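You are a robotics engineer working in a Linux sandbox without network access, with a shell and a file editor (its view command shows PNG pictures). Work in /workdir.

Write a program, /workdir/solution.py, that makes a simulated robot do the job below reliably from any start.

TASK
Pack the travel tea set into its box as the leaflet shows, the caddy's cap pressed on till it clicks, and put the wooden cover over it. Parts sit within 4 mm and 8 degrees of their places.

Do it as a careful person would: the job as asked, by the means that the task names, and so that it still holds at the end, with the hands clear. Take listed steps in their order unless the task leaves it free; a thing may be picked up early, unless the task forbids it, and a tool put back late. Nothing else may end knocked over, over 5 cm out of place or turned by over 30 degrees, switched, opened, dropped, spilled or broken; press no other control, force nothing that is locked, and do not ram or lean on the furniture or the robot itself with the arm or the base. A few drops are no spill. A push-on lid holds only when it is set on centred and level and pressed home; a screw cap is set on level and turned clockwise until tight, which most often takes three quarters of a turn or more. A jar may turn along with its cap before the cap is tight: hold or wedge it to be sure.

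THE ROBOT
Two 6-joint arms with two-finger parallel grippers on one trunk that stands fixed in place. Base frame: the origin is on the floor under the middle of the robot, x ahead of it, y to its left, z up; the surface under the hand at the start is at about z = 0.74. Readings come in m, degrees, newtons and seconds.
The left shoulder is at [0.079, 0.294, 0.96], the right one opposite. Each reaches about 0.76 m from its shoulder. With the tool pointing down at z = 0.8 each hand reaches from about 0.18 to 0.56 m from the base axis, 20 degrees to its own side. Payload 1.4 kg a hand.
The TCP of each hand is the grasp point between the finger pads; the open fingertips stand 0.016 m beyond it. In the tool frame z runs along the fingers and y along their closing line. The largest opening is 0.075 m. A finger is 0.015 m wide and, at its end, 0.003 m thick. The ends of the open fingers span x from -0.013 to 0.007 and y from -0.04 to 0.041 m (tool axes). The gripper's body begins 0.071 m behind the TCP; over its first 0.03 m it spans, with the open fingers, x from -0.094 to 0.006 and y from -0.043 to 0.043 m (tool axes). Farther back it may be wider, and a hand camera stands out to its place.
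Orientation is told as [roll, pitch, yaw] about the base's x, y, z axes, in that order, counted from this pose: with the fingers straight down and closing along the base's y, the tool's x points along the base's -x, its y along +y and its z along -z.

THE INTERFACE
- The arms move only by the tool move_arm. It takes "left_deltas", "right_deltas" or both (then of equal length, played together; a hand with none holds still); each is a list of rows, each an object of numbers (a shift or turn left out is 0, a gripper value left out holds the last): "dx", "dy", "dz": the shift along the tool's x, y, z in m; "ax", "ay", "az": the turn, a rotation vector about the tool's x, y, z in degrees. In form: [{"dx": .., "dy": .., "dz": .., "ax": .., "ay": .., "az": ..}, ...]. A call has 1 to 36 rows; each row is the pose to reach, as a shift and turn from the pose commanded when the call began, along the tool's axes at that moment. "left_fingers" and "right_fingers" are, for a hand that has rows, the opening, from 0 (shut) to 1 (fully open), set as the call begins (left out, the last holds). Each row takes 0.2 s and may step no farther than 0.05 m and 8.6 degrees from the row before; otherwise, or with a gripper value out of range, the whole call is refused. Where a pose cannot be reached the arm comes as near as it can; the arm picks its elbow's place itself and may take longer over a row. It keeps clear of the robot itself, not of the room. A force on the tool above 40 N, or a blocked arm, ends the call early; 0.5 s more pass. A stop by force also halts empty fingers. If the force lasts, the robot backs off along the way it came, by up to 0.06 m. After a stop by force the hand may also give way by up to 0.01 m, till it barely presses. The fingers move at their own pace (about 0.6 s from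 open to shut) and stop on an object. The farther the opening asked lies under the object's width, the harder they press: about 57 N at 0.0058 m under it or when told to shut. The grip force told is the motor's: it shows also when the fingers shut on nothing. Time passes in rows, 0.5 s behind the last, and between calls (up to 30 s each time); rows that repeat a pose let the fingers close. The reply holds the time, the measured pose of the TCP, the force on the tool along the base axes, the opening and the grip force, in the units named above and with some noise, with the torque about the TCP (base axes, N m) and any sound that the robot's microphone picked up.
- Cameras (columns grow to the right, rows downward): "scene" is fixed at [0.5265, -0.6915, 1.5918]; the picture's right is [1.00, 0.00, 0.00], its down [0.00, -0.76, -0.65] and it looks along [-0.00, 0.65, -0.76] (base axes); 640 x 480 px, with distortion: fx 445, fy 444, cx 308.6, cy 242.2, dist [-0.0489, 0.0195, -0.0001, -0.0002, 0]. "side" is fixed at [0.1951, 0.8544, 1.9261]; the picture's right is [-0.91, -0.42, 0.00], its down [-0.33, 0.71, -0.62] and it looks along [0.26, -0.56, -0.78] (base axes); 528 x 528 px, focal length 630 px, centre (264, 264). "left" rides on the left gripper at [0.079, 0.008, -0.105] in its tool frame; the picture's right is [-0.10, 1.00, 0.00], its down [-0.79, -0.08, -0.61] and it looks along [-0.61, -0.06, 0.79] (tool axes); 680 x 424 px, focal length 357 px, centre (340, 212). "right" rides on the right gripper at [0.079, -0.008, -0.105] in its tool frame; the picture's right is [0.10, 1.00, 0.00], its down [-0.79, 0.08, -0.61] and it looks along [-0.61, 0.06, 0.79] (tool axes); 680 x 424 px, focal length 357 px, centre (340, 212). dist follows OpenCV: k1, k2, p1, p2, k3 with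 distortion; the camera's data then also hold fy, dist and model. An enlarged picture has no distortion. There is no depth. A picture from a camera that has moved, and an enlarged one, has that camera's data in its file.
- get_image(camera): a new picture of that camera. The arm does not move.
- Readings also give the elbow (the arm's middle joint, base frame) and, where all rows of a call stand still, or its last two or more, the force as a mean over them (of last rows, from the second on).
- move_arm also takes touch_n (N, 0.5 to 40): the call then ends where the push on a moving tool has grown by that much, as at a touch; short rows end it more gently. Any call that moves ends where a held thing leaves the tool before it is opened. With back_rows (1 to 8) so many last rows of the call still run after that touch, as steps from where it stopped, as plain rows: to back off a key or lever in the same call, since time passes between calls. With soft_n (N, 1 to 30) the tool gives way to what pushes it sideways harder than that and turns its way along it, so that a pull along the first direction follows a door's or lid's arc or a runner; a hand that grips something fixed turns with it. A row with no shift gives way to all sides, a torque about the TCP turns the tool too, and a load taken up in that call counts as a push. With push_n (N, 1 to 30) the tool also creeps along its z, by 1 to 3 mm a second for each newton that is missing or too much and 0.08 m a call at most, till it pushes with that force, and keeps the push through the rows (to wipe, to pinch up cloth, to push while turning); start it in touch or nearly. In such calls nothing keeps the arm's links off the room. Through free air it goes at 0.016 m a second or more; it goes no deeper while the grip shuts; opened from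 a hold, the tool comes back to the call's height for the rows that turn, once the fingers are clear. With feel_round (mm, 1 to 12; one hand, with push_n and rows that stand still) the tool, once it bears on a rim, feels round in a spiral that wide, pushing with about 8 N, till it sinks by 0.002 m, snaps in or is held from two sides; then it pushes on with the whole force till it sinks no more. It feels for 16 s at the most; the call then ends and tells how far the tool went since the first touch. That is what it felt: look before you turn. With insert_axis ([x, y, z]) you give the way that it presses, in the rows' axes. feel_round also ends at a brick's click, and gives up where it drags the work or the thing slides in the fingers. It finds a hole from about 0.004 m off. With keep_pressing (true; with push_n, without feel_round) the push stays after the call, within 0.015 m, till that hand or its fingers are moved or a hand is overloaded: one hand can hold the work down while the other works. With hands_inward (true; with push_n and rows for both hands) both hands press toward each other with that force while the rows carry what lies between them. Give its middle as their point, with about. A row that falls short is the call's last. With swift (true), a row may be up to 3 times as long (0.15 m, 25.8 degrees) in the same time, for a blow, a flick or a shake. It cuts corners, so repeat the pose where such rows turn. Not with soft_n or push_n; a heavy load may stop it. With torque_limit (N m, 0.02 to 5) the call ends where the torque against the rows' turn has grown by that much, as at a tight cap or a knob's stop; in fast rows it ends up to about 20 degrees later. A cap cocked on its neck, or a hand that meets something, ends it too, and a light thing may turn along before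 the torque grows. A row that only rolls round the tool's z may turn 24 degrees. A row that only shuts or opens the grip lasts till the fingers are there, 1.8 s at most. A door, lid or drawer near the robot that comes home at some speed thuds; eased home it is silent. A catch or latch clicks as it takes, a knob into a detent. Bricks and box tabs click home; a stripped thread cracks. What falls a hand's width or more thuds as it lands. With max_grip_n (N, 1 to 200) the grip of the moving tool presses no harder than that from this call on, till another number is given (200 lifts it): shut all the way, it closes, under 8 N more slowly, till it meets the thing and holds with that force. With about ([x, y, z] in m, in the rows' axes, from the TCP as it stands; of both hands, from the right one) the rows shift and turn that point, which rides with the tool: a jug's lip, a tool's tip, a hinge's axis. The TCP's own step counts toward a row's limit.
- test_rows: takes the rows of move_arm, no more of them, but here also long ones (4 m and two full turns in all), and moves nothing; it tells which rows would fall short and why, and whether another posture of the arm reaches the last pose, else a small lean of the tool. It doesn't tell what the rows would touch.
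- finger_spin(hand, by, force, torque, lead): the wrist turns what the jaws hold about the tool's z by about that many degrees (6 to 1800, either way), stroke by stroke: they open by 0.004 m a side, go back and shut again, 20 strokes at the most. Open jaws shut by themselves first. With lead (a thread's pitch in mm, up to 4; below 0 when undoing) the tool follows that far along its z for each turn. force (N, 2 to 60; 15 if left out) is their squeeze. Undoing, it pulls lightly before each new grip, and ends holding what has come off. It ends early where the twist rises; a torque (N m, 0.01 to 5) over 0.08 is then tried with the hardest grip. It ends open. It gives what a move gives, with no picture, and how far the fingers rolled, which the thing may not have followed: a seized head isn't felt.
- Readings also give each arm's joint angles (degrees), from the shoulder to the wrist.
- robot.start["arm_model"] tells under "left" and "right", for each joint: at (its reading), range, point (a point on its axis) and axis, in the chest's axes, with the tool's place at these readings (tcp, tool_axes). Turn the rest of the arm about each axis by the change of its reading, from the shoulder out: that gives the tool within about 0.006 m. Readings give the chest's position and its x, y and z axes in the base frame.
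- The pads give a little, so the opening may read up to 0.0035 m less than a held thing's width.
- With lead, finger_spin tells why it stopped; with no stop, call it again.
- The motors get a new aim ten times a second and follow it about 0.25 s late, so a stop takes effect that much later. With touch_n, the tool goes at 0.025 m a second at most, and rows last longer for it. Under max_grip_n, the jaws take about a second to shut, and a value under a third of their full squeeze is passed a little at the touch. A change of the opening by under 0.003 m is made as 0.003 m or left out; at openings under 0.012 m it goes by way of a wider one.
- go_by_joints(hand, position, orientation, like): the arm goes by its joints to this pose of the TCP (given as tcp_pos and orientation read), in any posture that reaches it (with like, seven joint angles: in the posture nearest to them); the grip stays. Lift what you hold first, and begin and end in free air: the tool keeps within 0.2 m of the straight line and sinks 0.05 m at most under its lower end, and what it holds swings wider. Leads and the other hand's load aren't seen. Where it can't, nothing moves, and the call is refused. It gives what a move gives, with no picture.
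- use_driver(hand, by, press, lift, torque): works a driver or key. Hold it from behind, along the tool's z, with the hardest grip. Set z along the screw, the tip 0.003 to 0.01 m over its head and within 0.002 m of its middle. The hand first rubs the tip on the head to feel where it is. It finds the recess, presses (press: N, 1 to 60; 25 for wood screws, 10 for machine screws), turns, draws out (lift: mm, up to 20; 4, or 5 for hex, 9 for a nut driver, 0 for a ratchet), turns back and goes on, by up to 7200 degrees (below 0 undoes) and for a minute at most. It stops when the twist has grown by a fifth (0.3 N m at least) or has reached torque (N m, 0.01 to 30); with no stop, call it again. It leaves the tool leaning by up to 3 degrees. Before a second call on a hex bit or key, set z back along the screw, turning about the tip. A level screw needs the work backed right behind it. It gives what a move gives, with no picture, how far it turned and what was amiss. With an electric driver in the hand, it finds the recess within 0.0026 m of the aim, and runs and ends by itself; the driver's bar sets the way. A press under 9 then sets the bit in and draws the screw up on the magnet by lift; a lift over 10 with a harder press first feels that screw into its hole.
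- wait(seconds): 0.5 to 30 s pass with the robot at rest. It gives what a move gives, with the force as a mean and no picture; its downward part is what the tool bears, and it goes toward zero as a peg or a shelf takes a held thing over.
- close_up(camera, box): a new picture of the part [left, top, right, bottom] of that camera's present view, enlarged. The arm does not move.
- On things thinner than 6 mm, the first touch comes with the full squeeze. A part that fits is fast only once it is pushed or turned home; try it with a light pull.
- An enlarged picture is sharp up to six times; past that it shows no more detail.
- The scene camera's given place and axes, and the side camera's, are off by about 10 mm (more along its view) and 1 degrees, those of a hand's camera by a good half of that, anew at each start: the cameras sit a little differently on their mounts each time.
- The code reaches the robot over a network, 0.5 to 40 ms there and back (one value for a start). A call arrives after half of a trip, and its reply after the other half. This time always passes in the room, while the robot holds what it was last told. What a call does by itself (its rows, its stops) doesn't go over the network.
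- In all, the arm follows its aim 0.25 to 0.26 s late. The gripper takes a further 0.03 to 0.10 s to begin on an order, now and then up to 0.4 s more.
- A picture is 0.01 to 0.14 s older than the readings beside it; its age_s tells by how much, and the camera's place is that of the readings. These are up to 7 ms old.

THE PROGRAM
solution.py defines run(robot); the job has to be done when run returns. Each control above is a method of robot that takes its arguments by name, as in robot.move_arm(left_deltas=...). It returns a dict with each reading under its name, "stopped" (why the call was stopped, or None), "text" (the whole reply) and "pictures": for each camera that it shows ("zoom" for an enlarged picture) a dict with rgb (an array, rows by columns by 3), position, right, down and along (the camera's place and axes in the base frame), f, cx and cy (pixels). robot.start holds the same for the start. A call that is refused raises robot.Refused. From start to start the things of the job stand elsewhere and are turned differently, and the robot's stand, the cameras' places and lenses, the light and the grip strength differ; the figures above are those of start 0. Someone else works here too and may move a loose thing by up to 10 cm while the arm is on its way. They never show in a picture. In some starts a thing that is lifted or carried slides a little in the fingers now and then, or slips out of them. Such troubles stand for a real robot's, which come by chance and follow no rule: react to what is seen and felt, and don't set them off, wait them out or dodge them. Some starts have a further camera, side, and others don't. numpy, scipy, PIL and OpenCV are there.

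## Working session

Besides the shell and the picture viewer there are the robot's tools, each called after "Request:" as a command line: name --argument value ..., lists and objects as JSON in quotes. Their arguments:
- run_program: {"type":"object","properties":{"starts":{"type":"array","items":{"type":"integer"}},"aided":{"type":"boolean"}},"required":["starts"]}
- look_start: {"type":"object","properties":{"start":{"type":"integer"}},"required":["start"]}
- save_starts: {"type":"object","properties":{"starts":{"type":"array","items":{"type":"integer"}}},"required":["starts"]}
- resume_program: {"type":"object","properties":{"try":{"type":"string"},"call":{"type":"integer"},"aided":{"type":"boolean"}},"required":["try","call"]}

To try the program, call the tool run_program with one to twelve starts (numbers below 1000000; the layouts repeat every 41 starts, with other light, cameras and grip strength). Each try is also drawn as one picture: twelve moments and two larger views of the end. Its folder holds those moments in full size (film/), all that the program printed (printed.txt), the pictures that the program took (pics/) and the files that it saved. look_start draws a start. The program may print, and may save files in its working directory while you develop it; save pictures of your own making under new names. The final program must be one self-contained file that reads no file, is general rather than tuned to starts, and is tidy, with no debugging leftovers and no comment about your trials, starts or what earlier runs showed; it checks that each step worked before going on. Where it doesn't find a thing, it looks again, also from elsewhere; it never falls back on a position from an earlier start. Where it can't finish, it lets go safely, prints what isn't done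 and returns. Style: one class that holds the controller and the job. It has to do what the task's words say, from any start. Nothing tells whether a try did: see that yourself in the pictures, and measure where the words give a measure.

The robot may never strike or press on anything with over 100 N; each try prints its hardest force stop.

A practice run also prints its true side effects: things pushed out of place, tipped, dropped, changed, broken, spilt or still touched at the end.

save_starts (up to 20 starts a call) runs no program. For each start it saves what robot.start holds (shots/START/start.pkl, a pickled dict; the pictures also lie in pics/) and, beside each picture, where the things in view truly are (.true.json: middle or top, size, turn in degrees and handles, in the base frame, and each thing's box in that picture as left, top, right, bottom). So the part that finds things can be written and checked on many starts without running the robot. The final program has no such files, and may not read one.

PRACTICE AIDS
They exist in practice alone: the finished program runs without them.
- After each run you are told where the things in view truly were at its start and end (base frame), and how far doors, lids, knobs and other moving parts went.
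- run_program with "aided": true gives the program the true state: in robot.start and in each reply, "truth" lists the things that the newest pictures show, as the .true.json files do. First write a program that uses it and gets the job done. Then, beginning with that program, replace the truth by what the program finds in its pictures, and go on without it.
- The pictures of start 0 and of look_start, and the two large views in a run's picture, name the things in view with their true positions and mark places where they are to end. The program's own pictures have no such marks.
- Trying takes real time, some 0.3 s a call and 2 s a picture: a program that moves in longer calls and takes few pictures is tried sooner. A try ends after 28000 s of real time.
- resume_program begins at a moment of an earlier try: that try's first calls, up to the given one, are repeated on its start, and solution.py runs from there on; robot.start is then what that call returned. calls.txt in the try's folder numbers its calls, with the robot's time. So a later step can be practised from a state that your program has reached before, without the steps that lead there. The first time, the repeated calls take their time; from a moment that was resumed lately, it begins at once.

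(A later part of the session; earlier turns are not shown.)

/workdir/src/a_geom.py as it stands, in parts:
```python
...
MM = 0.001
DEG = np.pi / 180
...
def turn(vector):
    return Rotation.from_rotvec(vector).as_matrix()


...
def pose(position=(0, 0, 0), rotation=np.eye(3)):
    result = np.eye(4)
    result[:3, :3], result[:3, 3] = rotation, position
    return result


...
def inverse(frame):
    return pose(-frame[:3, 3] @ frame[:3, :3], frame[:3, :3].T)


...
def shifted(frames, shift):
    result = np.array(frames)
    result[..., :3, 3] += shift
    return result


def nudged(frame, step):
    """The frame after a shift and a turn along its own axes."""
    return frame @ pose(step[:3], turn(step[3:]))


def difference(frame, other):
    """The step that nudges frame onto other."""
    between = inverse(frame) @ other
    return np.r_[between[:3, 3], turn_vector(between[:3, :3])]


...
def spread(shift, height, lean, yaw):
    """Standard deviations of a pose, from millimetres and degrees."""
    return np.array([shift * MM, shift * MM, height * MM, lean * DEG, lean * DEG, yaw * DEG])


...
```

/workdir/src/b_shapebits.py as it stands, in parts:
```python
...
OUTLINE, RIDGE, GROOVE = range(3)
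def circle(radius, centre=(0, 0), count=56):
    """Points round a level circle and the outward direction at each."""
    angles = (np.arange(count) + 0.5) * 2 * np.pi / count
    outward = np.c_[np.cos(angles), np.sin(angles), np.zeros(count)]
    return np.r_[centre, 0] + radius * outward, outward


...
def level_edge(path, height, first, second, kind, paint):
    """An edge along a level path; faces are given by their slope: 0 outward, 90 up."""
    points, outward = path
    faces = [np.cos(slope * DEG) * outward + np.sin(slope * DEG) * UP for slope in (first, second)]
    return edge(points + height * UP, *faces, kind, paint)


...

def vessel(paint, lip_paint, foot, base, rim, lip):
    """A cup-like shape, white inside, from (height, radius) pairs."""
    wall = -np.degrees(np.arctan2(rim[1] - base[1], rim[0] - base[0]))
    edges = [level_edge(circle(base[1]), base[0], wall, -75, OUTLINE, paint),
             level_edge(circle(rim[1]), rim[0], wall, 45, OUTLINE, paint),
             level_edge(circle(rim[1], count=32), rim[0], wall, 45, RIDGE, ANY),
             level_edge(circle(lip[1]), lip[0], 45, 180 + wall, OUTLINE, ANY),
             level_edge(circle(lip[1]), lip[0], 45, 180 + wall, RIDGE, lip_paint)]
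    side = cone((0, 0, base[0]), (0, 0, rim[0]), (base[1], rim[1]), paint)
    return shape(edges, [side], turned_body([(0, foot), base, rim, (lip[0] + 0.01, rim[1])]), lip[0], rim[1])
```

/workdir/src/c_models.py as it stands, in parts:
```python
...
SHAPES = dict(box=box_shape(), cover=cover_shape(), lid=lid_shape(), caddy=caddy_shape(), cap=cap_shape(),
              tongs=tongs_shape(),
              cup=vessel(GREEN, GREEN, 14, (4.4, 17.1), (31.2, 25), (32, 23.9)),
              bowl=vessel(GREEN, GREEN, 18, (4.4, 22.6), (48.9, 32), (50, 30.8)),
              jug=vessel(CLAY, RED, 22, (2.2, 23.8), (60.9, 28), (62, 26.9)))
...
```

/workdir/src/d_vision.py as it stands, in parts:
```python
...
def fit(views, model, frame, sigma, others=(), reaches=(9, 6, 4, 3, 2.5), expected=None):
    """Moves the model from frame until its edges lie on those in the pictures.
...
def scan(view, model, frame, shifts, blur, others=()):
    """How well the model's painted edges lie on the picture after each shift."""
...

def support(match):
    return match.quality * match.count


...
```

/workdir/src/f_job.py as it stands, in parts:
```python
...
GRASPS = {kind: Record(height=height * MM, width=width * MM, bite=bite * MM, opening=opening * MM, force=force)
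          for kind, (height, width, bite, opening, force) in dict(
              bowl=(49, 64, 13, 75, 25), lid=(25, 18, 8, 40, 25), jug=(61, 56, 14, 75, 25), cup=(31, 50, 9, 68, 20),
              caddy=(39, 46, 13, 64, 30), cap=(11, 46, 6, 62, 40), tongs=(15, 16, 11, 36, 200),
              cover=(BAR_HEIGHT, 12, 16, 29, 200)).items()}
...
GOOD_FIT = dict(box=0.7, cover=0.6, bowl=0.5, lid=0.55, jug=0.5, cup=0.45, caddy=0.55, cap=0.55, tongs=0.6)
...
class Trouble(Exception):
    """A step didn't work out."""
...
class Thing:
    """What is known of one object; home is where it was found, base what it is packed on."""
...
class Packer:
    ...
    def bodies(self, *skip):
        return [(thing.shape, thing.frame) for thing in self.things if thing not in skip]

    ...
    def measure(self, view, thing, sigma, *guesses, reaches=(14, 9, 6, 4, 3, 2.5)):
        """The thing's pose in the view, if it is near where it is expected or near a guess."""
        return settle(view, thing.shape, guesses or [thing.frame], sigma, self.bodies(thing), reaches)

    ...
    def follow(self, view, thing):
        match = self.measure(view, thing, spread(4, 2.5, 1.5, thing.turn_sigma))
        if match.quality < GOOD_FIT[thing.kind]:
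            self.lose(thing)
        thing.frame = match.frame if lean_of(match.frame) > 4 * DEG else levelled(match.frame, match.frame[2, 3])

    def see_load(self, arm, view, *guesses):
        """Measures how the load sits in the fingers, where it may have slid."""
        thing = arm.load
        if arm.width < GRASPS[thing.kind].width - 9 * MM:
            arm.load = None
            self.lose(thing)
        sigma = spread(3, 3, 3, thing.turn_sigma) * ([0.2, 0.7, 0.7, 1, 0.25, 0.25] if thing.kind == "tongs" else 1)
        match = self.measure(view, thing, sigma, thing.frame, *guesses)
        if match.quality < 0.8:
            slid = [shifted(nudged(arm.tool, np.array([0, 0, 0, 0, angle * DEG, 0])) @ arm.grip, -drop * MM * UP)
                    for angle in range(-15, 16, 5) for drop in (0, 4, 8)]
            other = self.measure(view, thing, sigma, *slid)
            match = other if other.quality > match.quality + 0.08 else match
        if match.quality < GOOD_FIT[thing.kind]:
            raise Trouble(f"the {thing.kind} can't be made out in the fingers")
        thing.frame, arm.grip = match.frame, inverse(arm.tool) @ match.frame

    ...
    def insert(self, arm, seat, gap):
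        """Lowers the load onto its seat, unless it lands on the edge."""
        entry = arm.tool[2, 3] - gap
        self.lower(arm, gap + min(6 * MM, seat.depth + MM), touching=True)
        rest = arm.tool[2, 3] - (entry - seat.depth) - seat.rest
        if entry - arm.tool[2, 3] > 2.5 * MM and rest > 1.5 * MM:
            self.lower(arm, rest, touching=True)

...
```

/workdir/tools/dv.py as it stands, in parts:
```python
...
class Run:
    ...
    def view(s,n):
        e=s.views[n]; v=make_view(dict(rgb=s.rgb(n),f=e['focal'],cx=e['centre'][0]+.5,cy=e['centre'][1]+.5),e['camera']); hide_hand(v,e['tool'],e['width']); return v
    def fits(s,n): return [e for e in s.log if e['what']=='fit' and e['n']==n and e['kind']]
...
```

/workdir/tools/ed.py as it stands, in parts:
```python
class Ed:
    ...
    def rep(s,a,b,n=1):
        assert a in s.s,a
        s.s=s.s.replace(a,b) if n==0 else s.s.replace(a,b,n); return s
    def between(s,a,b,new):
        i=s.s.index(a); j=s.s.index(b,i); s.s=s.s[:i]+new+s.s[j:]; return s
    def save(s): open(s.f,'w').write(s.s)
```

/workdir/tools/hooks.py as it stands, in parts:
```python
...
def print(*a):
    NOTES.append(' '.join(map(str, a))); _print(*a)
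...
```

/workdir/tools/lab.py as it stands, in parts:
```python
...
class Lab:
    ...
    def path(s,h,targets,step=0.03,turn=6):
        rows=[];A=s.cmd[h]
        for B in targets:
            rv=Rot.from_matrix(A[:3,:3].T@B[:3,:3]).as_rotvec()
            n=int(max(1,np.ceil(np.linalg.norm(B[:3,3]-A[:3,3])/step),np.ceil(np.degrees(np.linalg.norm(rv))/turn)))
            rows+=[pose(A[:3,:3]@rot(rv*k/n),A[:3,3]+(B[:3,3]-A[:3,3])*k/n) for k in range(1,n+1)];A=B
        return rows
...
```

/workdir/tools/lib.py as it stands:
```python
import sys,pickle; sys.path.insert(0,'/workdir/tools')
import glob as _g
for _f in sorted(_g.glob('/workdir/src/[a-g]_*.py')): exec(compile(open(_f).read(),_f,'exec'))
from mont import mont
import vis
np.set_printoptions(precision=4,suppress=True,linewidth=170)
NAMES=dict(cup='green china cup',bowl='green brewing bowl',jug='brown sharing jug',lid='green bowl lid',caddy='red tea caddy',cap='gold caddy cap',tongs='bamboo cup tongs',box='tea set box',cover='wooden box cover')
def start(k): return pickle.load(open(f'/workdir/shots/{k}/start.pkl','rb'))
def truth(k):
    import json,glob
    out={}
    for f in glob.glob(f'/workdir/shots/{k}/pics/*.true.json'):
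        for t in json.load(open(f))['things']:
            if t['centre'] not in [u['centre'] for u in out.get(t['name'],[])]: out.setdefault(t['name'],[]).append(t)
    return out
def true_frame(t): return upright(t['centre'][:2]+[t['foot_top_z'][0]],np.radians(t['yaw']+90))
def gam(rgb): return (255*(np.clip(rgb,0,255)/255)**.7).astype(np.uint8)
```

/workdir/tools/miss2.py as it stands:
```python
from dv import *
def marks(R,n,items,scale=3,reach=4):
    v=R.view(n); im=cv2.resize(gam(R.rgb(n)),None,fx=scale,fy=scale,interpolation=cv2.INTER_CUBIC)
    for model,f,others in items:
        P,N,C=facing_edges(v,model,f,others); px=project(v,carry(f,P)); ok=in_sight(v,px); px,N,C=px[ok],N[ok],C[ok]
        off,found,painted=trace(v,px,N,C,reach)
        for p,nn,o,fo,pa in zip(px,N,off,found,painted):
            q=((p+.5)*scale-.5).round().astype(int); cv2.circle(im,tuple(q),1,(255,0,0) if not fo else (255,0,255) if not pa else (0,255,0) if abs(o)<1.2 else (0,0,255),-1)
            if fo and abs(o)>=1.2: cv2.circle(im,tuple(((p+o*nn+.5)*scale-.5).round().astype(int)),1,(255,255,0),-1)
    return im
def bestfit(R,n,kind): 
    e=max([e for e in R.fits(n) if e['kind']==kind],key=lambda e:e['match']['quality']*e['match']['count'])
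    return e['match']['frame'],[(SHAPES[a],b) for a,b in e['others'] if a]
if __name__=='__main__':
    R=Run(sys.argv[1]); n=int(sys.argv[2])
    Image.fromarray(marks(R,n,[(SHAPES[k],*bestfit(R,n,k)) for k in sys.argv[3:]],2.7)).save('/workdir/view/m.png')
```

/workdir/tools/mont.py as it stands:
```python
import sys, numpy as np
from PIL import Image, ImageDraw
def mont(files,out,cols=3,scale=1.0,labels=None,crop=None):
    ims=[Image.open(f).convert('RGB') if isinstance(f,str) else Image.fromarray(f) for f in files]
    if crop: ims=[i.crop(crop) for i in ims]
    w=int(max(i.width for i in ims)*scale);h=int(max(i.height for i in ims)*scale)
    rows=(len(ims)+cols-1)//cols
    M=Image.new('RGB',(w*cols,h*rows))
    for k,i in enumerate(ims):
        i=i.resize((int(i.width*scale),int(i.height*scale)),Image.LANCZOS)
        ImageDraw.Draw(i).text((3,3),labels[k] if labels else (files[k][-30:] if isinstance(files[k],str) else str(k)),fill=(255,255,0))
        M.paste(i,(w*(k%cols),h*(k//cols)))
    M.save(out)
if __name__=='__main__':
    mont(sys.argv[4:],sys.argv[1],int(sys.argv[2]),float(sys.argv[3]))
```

View /workdir/view/m.png

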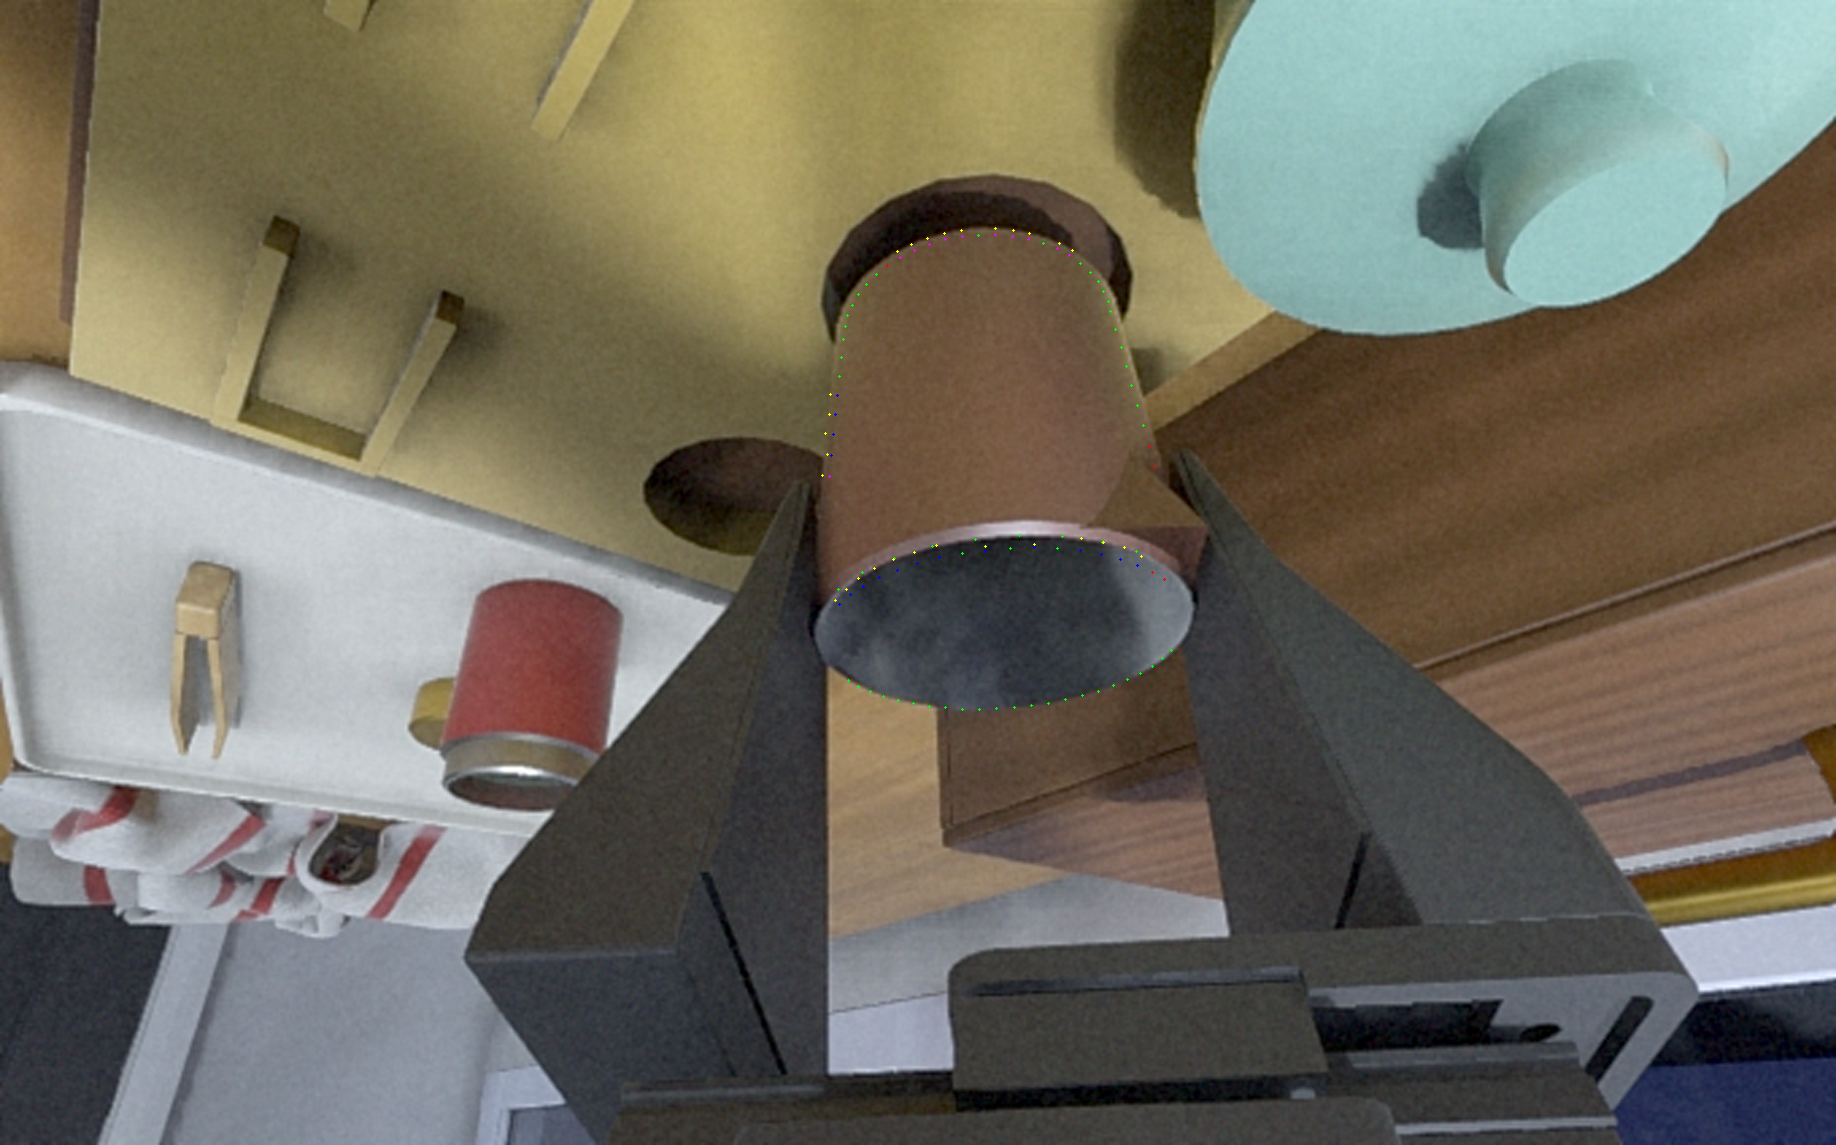

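```bash
cd /workdir/tools && cat > inhand.py <<'P'
from dv import *
import time
R=Run(sys.argv[1]); kind=sys.argv[2]; ns=[int(a) for a in sys.argv[3:]]
g0=R.views[ns[0]]['grip']
for n in ns:
    e=R.views[n]; v=R.view(n); T=e['tool']
    others=[(SHAPES[a],b) for a,b in [f for f in R.fits(n) if f['kind']==kind][0]['others'] if a]
    res=[]; t=time.time()
    for a in (-10,-5,0,5,10):
        for x in (-6,0,6):
            for z in (-8,0,8):
                f=nudged(T,np.array([x*MM,0,z*MM,0,a*DEG,0]))@g0
                m=fit([v],SHAPES[kind],f,spread(8,8,6,0.01),others,(14,9,6,4,3,2.5,2.5))
                res.append((m.quality,m.count,(difference(np.eye(4),inverse(T)@m.frame@inverse(g0))/U).round(1)))
    res.sort(key=lambda r:-r[0]*r[1])
    tr=[t for t in e['truth'] if t['name'].endswith('jug')]
    print(n,round(time.time()-t,1),'s', tr and (tr[0]['centre'],tr[0]['tilt'],tr[0]['yaw']), (T[:3,3]).round(4))
    for r in res[:7:2]: print('   ',round(r[0],2),r[1],r[2])
P
python inhand.py 022_start6 jug 98 100 102 104 106 108 120
```

```text
98 3.2 s ([0.498, 0.386, 0.79], 1, -90.0) [0.4892 0.3884 0.8174]
    0.82 77 [-2.8 -0.2  2.3 -0.2  0.5  0.1]
    0.82 77 [-2.8 -0.2  2.3 -0.2  0.5  0.1]
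    0.81 76 [-2.8 -0.2  2.3 -0.2  0.5  0. ]
    0.81 76 [-2.8 -0.2  2.3 -0.2  0.5  0.1]
100 3.5 s ([0.499, -0.013, 0.823], 2, -89.0) [ 0.4908 -0.0115  0.8444]
    0.71 61 [-4.5  0.2 -3.4  0.2 -0.9 -0.1]
    0.7 60 [-4.5  0.3 -3.4  0.2 -0.9 -0.1]
    0.59 58 [-7.8  1.1  7.2  2.1  7.6 -0.9]
    0.59 52 [-3.9  1.4 -3.3  1.5 -2.  -0.5]
102 3.2 s ([0.499, -0.008, 0.797], 1, -89.0) [ 0.4901 -0.0067  0.8184]
    0.79 68 [-2.1  0.  -4.6  0.2 -2.5 -0.1]
    0.78 67 [-2.1  0.  -4.6  0.2 -2.5 -0.1]
    0.78 67 [-3.4 -0.1 -4.7  0.3 -0.3 -0.1]
    0.77 66 [-2.1  0.  -4.7  0.3 -2.4 -0.1]
104 3.9 s ([0.501, -0.013, 0.8], 1, -90.0) [ 0.4917 -0.0121  0.822 ]
    0.76 60 [  4.4   0.6 -13.8   0.5   2.4  -0.2]
    0.7 56 [  4.2   0.2 -13.6   0.3   2.6  -0.1]
    0.65 57 [-1.4  0.  -0.9  0.1  6.5 -0. ]
    0.67 54 [  5.3   0.1 -13.6   0.1   0.8  -0.1]
106 3.0 s ([0.498, -0.01, 0.8], 1, -89.0) [ 0.4897 -0.009   0.8213]
    0.75 61 [ 0.7 -0.1 -9.6 -0.1  1.3  0.1]
    0.74 60 [ 0.7 -0.1 -9.6 -0.1  1.3  0. ]
    0.67 63 [-6.3 -0.1  3.6  0.2  7.  -0.1]
    0.68 58 [-1.6 -0.2 -5.3  0.5 -2.2 -0.2]
108 3.1 s ([0.503, -0.012, 0.798], 1, -89.0) [ 0.4946 -0.0117  0.8193]
    0.7 63 [-4.6  0.4  1.7 -0.3  7.7  0.2]
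    0.67 61 [-3.5  0.5  1.9 -0.5  5.7  0.2]
    0.7 55 [  4.5  -1.5 -14.2   0.9   2.3  -0.4]
    0.66 57 [-3.5 -0.2 -3.1 -0.1 -2.9  0. ]
120 3.2 s ([0.506, -0.019, 0.797], 2, -89.0) [ 0.497  -0.0176  0.818 ]
    0.69 66 [-6.2 -0.2  5.9  0.9  5.5 -0.4]
    0.66 63 [-6.1 -0.2  5.7  0.9  5.4 -0.4]
    0.72 58 [ 0.3 -0.2 -9.   0.1  1.1 -0. ]
    0.7 55 [  8.9   1.2 -19.1   0.9   3.8  -0.4]
```

```bash
cd /workdir/tools && cat > /tmp/t.py <<'P'
from miss2 import *
R=Run('022_start6'); g0=R.views[98]['grip']; ims=[]
for n in (98,100,104,108):
    e=R.views[n]; v=R.view(n); T=e['tool']; others=bestfit(R,n,'jug')[1]
    f=nudged(T,np.array([-4.5*MM,0.2*MM,-3.4*MM,0.2*DEG,-0.9*DEG,0]) if n>98 else np.array([-2.8*MM,-0.2*MM,2.3*MM,0,0.5*DEG,0]))@g0
    m=fit([v],SHAPES['jug'],f,spread(1,1,1,0.01),others,(2.5,2.5))
    print(n,m.quality,m.count,(difference(np.eye(4),inverse(T)@m.frame@inverse(g0))/U).round(1))
    ims.append(marks(R,n,[(SHAPES['jug'],m.frame,others)],4)[200:1160,1100:1900])
Image.fromarray(np.vstack([np.hstack(ims[:2]),np.hstack(ims[2:])])).resize((1300,1560)).save('/workdir/view/m.png')
P
PYTHONPATH=. python /tmp/t.py
```

```text
Traceback (most recent call last):
  File "/tmp/t.py", line 1, in <module>
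    from miss2 import *
  File "/workdir/tools/miss2.py", line 1, in <module>
    from dv import *
  File "/workdir/tools/dv.py", line 1, in <module>
    from lib import *
  File "/workdir/tools/lib.py", line 3, in <module>
    for _f in sorted(_g.glob('/workdir/src/[a-g]_*.py')): exec(compile(open(_f).read(),_f,'exec'))
                                                          ~~~~^^^^^^^^^^^^^^^^^^^^^^^^^^^^^^^^^^^^
  File "/workdir/src/a_geom.py", line 10, in <module>
    import cv2
ModuleNotFoundError: No module named 'cv2'
```

View /workdir/view/m.png

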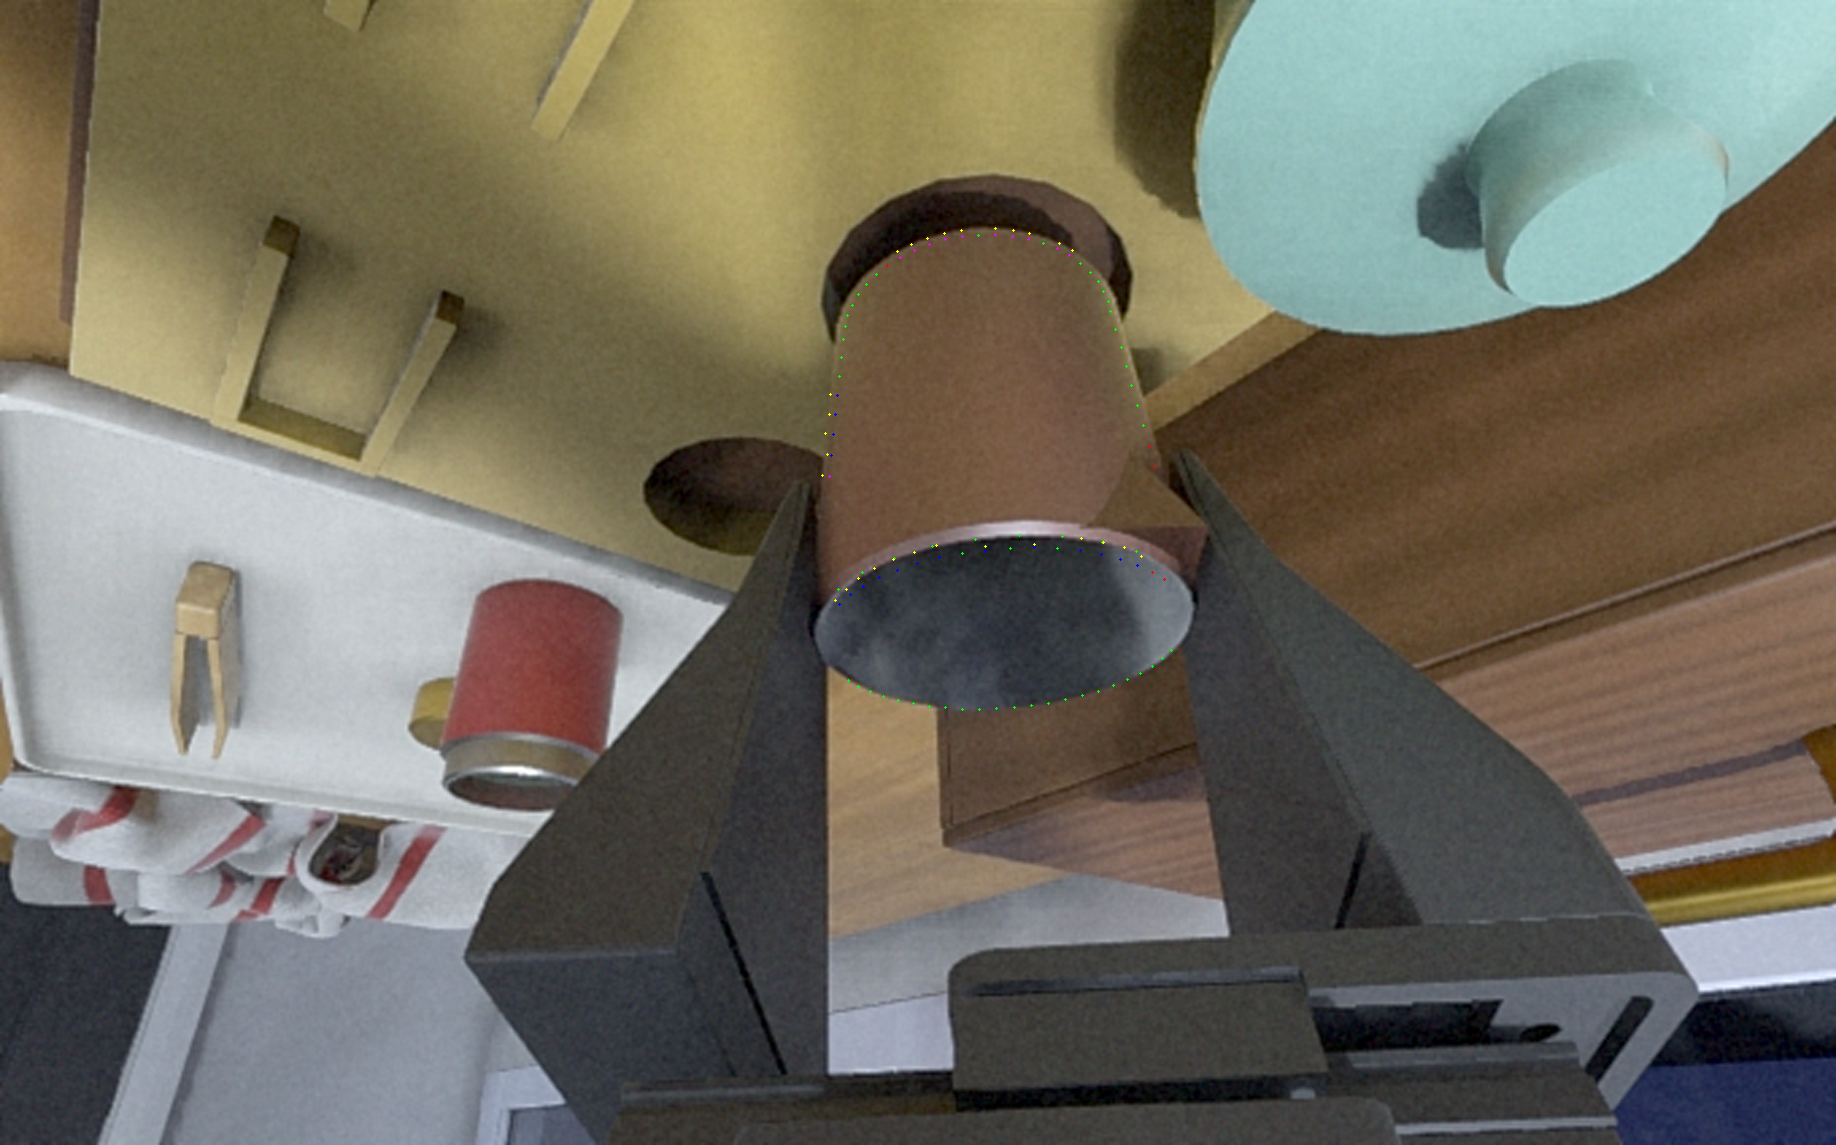

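```bash
cd /workdir/tools && echo $PYTHONPATH; cp /tmp/t.py t.py && python t.py
```

```text
98 0.8191489361702128 77 [-2.8 -0.2  2.3 -0.2  0.5  0.1]
100 0.7093023255813954 61 [-4.5  0.3 -3.4  0.2 -0.9  0. ]
104 0.6976744186046512 60 [-4.7  0.1 -3.1  0.2 -0.9 -0. ]
108 0.7093023255813954 61 [-4.7  0.1 -3.1  0.2 -0.9 -0. ]
```

View /workdir/view/m.png

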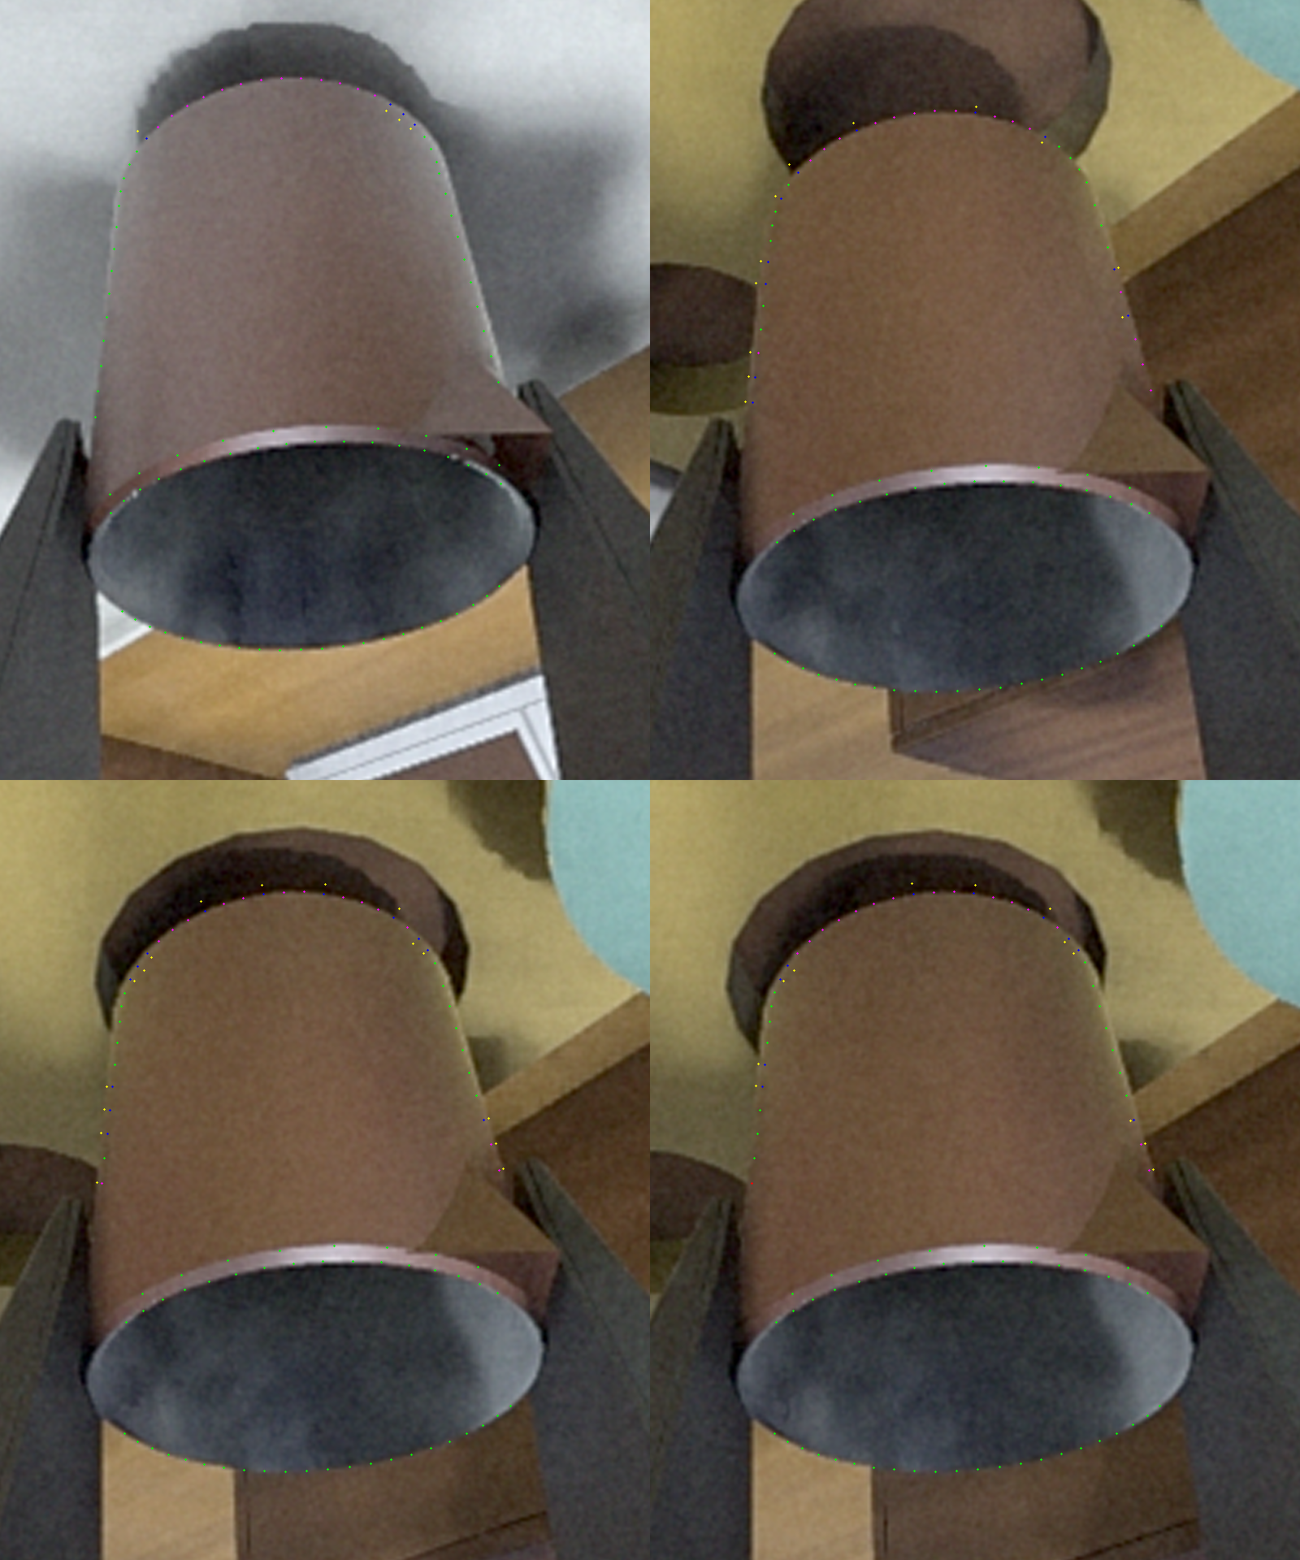

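```bash
cd /workdir && sed -n 1,59p src/b_shapebits.py; cat tools/ed.py; cat tools/lib.py | head -30
```

```text
# ------------------------------------------------------------------ shapes
# Shapes are written in millimetres, with the origin in the middle of the foot.
# A paint tells how brightness, greenness and yellowness change into a material.

GREEN, RED, GOLD, CLAY = (0, 1, 0), (0, -1, 0), (0, 0, 1), (-0.6, -0.55, -0.55)
FOAM, WOOD, BAMBOO, DARK = (0.35, 0.5, 0.8), (-0.45, -0.3, -0.85), (0, -1.5, 0), (-1, 0, 0)
ANY = (0, 0, 0)
OUTLINE, RIDGE, GROOVE = range(3)


def circle(radius, centre=(0, 0), count=56):
    """Points round a level circle and the outward direction at each."""
    angles = (np.arange(count) + 0.5) * 2 * np.pi / count
    outward = np.c_[np.cos(angles), np.sin(angles), np.zeros(count)]
    return np.r_[centre, 0] + radius * outward, outward


def polyline(corners, spacing):
    """Points along level lines; outward is to the right of the way."""
    points, outward = [], []
    for start, end in zip(np.array(corners[:-1], float), np.array(corners[1:], float)):
        count = max(3, int(np.linalg.norm(end - start) / spacing + 0.37))
        along = unit(end - start)
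        points += [[*(start + (end - start) * (k + 0.5) / count), 0] for k in range(count)]
        outward += [[along[1], -along[0], 0]] * count
    return np.array(points), np.array(outward)


def rectangle(x, y, spacing=6):
    return polyline([(x, -y), (x, y), (-x, y), (-x, -y), (x, -y)], spacing)


def edge(points, first, second, kind, paint):
    """Samples of the edge between two faces with these normals.

    An outline shows where just one face looks at the camera, and its paint is that
    of the body.  Ridges and grooves show with both, and have the first face's paint.
    """
    first, second = np.broadcast_to(first, points.shape), np.broadcast_to(second, points.shape)
    across = unit(second - first * np.sum(first * second, 1, keepdims=True))
    inward = {OUTLINE: -unit(first + second), RIDGE: -across, GROOVE: across}[kind]
    return np.c_[points * MM, unit(np.cross(first, second)), inward, np.tile(paint, (len(points), 1)),
                 first, second, np.full(len(points), kind == OUTLINE)]


def level_edge(path, height, first, second, kind, paint):
    """An edge along a level path; faces are given by their slope: 0 outward, 90 up."""
    points, outward = path
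    faces = [np.cos(slope * DEG) * outward + np.sin(slope * DEG) * UP for slope in (first, second)]
    return edge(points + height * UP, *faces, kind, paint)


def corner_edges(x, y, low, high, kind, paint, count=12):
    """The upright edges of a block."""
    heights = low + (high - low) * (np.arange(count) + 0.5) / count
    return np.vstack([edge(np.c_[np.full(count, i * x), np.full(count, j * y), heights],
                           np.array([i, 0.0, 0]), np.array([0, j, 0.0]), kind, paint)
                      for i in (-1, 1) for j in (-1, 1)])

class Ed:
    def __init__(s,f): s.f='/workdir/'+f; s.s=open(s.f).read()
    def rep(s,a,b,n=1):
        assert a in s.s,a
        s.s=s.s.replace(a,b) if n==0 else s.s.replace(a,b,n); return s
    def between(s,a,b,new):
        i=s.s.index(a); j=s.s.index(b,i); s.s=s.s[:i]+new+s.s[j:]; return s
    def save(s): open(s.f,'w').write(s.s)
import sys,pickle; sys.path.insert(0,'/workdir/tools')
import glob as _g
for _f in sorted(_g.glob('/workdir/src/[a-g]_*.py')): exec(compile(open(_f).read(),_f,'exec'))
from mont import mont
import vis
np.set_printoptions(precision=4,suppress=True,linewidth=170)
NAMES=dict(cup='green china cup',bowl='green brewing bowl',jug='brown sharing jug',lid='green bowl lid',caddy='red tea caddy',cap='gold caddy cap',tongs='bamboo cup tongs',box='tea set box',cover='wooden box cover')
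def start(k): return pickle.load(open(f'/workdir/shots/{k}/start.pkl','rb'))
def truth(k):
    import json,glob
    out={}
    for f in glob.glob(f'/workdir/shots/{k}/pics/*.true.json'):
        for t in json.load(open(f))['things']:
            if t['centre'] not in [u['centre'] for u in out.get(t['name'],[])]: out.setdefault(t['name'],[]).append(t)
    return out
def true_frame(t): return upright(t['centre'][:2]+[t['foot_top_z'][0]],np.radians(t['yaw']+90))
def gam(rgb): return (255*(np.clip(rgb,0,255)/255)**.7).astype(np.uint8)
```

```bash
cd /workdir && nproc && python - <<'P'
import sys; sys.path.insert(0,'tools')
from ed import Ed
e=Ed('src/b_shapebits.py')
e.rep('''def vessel(paint, lip_paint, foot, base, rim, lip):''','''def vessel(paint, edge_paint, foot, base, rim, lip):''')
e.rep('''level_edge(circle(base[1]), base[0], wall, -75, OUTLINE, paint),''','''level_edge(circle(base[1]), base[0], wall, -75, OUTLINE, edge_paint),''')
e.rep('RIDGE, lip_paint)]','RIDGE, edge_paint)]').save()
P
cd tools && cat > slidetest.py <<'P'
# offline: perturb the believed grip as if the load had slid, and see whether see_load finds the true one again
from dv import *
from multiprocessing import Pool
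import time,os
class P(Packer):
    def __init__(s): pass
def cases(name):
    R=Run(name); out=[]; ref=None; last=-9
    for n,e in R.views.items():
        if not e['load'] or e['load']=='cover': ref=None; continue
        fs=[f for f in R.fits(n) if f['kind']==e['load']]
        if not fs: continue
        k=e['load']; v=R.view(n); others=[(SHAPES[a],b) for a,b in fs[0]['others'] if a]; T=e['tool']
        if ref is None: ref=inverse(T)@max(fs,key=lambda f:f['match']['quality']*f['match']['count'])['match']['frame']; c=0
        if name=='022_start6' and n==100: ref=nudged(np.eye(4),np.array([-4.5*MM,0.2*MM,-3.4*MM,0.2*DEG,-0.9*DEG,0]))@R.views[98]['grip']
        m=fit([v],SHAPES[k],T@ref,spread(1,1,1,0.5),others,(3,2.5,2.5)); ref=inverse(T)@m.frame; c+=1
        if c<=4: out.append((name,n,k,ref,m.quality))
    return out
def test(c):
    name,n,k,ref,q=c; R=RUNS[name]; e=R.views[n]; v=R.view(n); T=e['tool']; rng=np.random.default_rng(n); res=[]
    others=[(SHAPES[a],b) for a,b in [f for f in R.fits(n) if f['kind']==k][0]['others'] if a]
    for size in (0,3,6,9):
        a=rng.uniform(0,2*np.pi); step=np.array([size*np.cos(a)*MM,0,size*np.sin(a)*MM,0,rng.normal()*size*0.7*DEG,0])
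        p=P(); p.bodies=lambda *s:others; th=Thing(k,None); g=nudged(np.eye(4),step)@ref; th.frame=T@g
        arm=Record(load=th,grip=g,tool=T,width=e['width']); t=time.time()
        try: p.see_load(arm,v); d=difference(ref,arm.grip)/U; err=max(np.linalg.norm(d[:3]),np.linalg.norm(d[3:5])/1.5)
        except Trouble: err=99
        res.append((err,time.time()-t))
    return name,n,k,q,res
names=sys.argv[1].split(','); RUNS={n:Run(n) for n in names}
if __name__=='__main__':
    with Pool(os.cpu_count()) as pool:
        cs=[c for l in pool.map(cases,names) for c in l if len(sys.argv)<3 or c[2] in sys.argv[2:]]; out=pool.map(test,cs)
    for k in GRASPS:
        o=[r for r in out if r[2]==k]
        if o:
            E=np.array([[x[0] for x in r[4]] for r in o]); q=np.array([r[3] for r in o])
            print(k,len(o),'q',np.percentile(q,[0,10,50]).round(2),'err>1.5',(E>1.5).sum(0),'err>3',(E>3).sum(0),'lost',(E>90).sum(0),'t',np.mean([[x[1] for x in r[4]] for r in o],0).round(1))
    print([(r[0][4:],r[1],r[2],[round(x[0],1) for x in r[4]]) for r in out if r[4][0][0]>1.5])
P
export OMP_NUM_THREADS=1 OPENBLAS_NUM_THREADS=1; time python slidetest.py 022_start3,022_start4,022_start6,022_start7,022_start15
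```

```text
2
bowl 20 q [0.47 0.56 0.91] err>1.5 [ 4  4  4 14] err>3 [0 0 1 8] lost [0 0 0 3] t [0.2 0.1 0.4 1.1]
lid 20 q [0.84 0.86 0.9 ] err>1.5 [0 0 1 5] err>3 [0 0 0 4] lost [0 0 0 1] t [0.1 0.1 0.1 0.6]
jug 24 q [0.77 0.82 0.91] err>1.5 [0 2 2 7] err>3 [0 0 2 6] lost [0 0 0 1] t [0.1 0.3 0.8 1.2]
cup 78 q [0.77 0.81 0.89] err>1.5 [ 0  0  9 27] err>3 [ 0  0  7 19] lost [0 0 0 5] t [0.2 0.2 0.8 1.2]
caddy 16 q [0.91 0.93 0.98] err>1.5 [1 1 4 9] err>3 [0 1 3 9] lost [0 0 0 2] t [0.1 0.2 1.  1.7]
cap 16 q [0.63 0.66 0.71] err>1.5 [0 1 2 7] err>3 [0 1 2 7] lost [0 0 1 4] t [1.3 1.3 1.3 1.4]
tongs 16 q [0.64 0.7  0.76] err>1.5 [ 3  4  7 12] err>3 [ 1  0  3 10] lost [0 0 0 1] t [1.3 1.6 1.5 1.9]
[('start3', 66, 'bowl', [np.float64(2.3), np.float64(2.3), np.float64(1.2), np.float64(2.5)]), ('start3', 202, 'caddy', [np.float64(1.8), np.float64(0.0), np.float64(1.7), np.float64(4.0)]), ('start4', 60, 'bowl', [np.float64(2.3), np.float64(2.3), np.float64(2.3), np.float64(2.3)]), ('start4', 62, 'bowl', [np.float64(1.9), np.float64(1.9), np.float64(1.9), np.float64(2.0)]), ('start7', 64, 'bowl', [np.float64(2.9), np.float64(1.9), np.float64(2.0), np.float64(2.0)]), ('start15', 243, 'tongs', [np.float64(4.2), np.float64(2.1), np.float64(3.2), np.float64(3.9)]), ('start15', 245, 'tongs', [np.float64(2.0), np.float64(0.3), np.float64(4.4), np.float64(5.0)]), ('start15', 248, 'tongs', [np.float64(1.9), np.float64(1.9), np.float64(2.6), np.float64(3.1)])]
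real	5m10.891s
user	9m10.805s
sys	0m1.037s
```

```bash
cd /workdir && python - <<'P'
import sys; sys.path.insert(0,'tools')
from ed import Ed
e=Ed('src/d_vision.py')
e.rep('''def support(match):''','''def slides(view, model, tool, grip, others, count=4):
    """The likeliest poses of a held thing that has slid or turned between the pads."""
    along = np.array([-0.6, 0, 0.8])
    steps = [depth * along + height * np.cross(along, (0, 1, 0))
             for depth in range(-12, 13, 3) for height in np.arange(-13, 13.1, 0.65)]
    shifts, places = np.array(steps) @ tool[:3, :3].T * MM, []
    for angle in range(-18, 19, 3):
        frame = tool @ pose(rotation=turn([0, angle * DEG, 0])) @ grip
        scores = scan(view, model, frame, shifts, 2.0, others)
        places.append((scores.max(), shifted(frame, shifts[scores.argmax()])))
    return [place for _, place in sorted(places, key=lambda entry: -entry[0])[:count]]


def support(match):''').save()
e=Ed('src/f_job.py')
e.between('''        if match.quality < 0.8:
            slid''','''        if match.quality < GOOD_FIT[thing.kind]:
            raise Trouble(f"the {thing.kind} can't be made out in''','''        slid = slides(view, thing.shape, arm.tool, arm.grip, self.bodies(thing))
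        other = self.measure(view, thing, sigma, *slid, reaches=(9, 6, 4, 3, 2.5))
        match = other if other.quality > match.quality + 0.06 else match
''').save()
P
cd tools; export OMP_NUM_THREADS=1 OPENBLAS_NUM_THREADS=1; sed -i 's/\[round(x\[0\],1) for/[round(float(x[0]),1) for/' slidetest.py; time python slidetest.py 022_start3,022_start4,022_start6,022_start7,022_start15
```

```text
bowl 20 q [0.47 0.56 0.91] err>1.5 [4 4 4 7] err>3 [0 0 1 2] lost [0 0 0 0] t [0.5 0.5 0.5 0.5]
lid 20 q [0.84 0.86 0.9 ] err>1.5 [0 1 1 0] err>3 [0 1 0 0] lost [0 0 0 0] t [0.4 0.4 0.4 0.4]
jug 24 q [0.77 0.82 0.91] err>1.5 [0 4 6 8] err>3 [0 1 4 7] lost [0 0 0 0] t [0.6 0.6 0.6 0.6]
cup 78 q [0.77 0.81 0.89] err>1.5 [ 1  2 11 17] err>3 [ 1  2 11 15] lost [0 0 0 1] t [0.6 0.6 0.6 0.6]
caddy 16 q [0.91 0.93 0.98] err>1.5 [1 0 2 3] err>3 [0 0 1 2] lost [0 0 0 0] t [0.7 0.7 0.7 0.7]
cap 16 q [0.63 0.66 0.71] err>1.5 [0 1 3 5] err>3 [0 1 3 5] lost [0 0 0 0] t [0.6 0.6 0.6 0.6]
tongs 16 q [0.64 0.7  0.76] err>1.5 [3 3 5 4] err>3 [1 0 1 2] lost [0 0 0 0] t [0.7 0.7 0.7 0.7]
[('start3', 66, 'bowl', [2.3, 2.3, 1.2, 4.8]), ('start3', 202, 'caddy', [1.8, 0.0, 1.7, 3.6]), ('start4', 60, 'bowl', [2.3, 2.3, 2.3, 2.3]), ('start4', 62, 'bowl', [1.9, 1.9, 1.9, 1.9]), ('start6', 223, 'cup', [14.1, 0.4, 3.1, 0.2]), ('start7', 64, 'bowl', [2.9, 1.9, 2.0, 2.0]), ('start15', 243, 'tongs', [4.2, 2.1, 3.2, 4.2]), ('start15', 245, 'tongs', [2.0, 0.3, 0.4, 0.3]), ('start15', 248, 'tongs', [1.9, 1.9, 2.6, 1.9])]
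real	4m3.792s
user	7m41.636s
sys	0m1.993s
```

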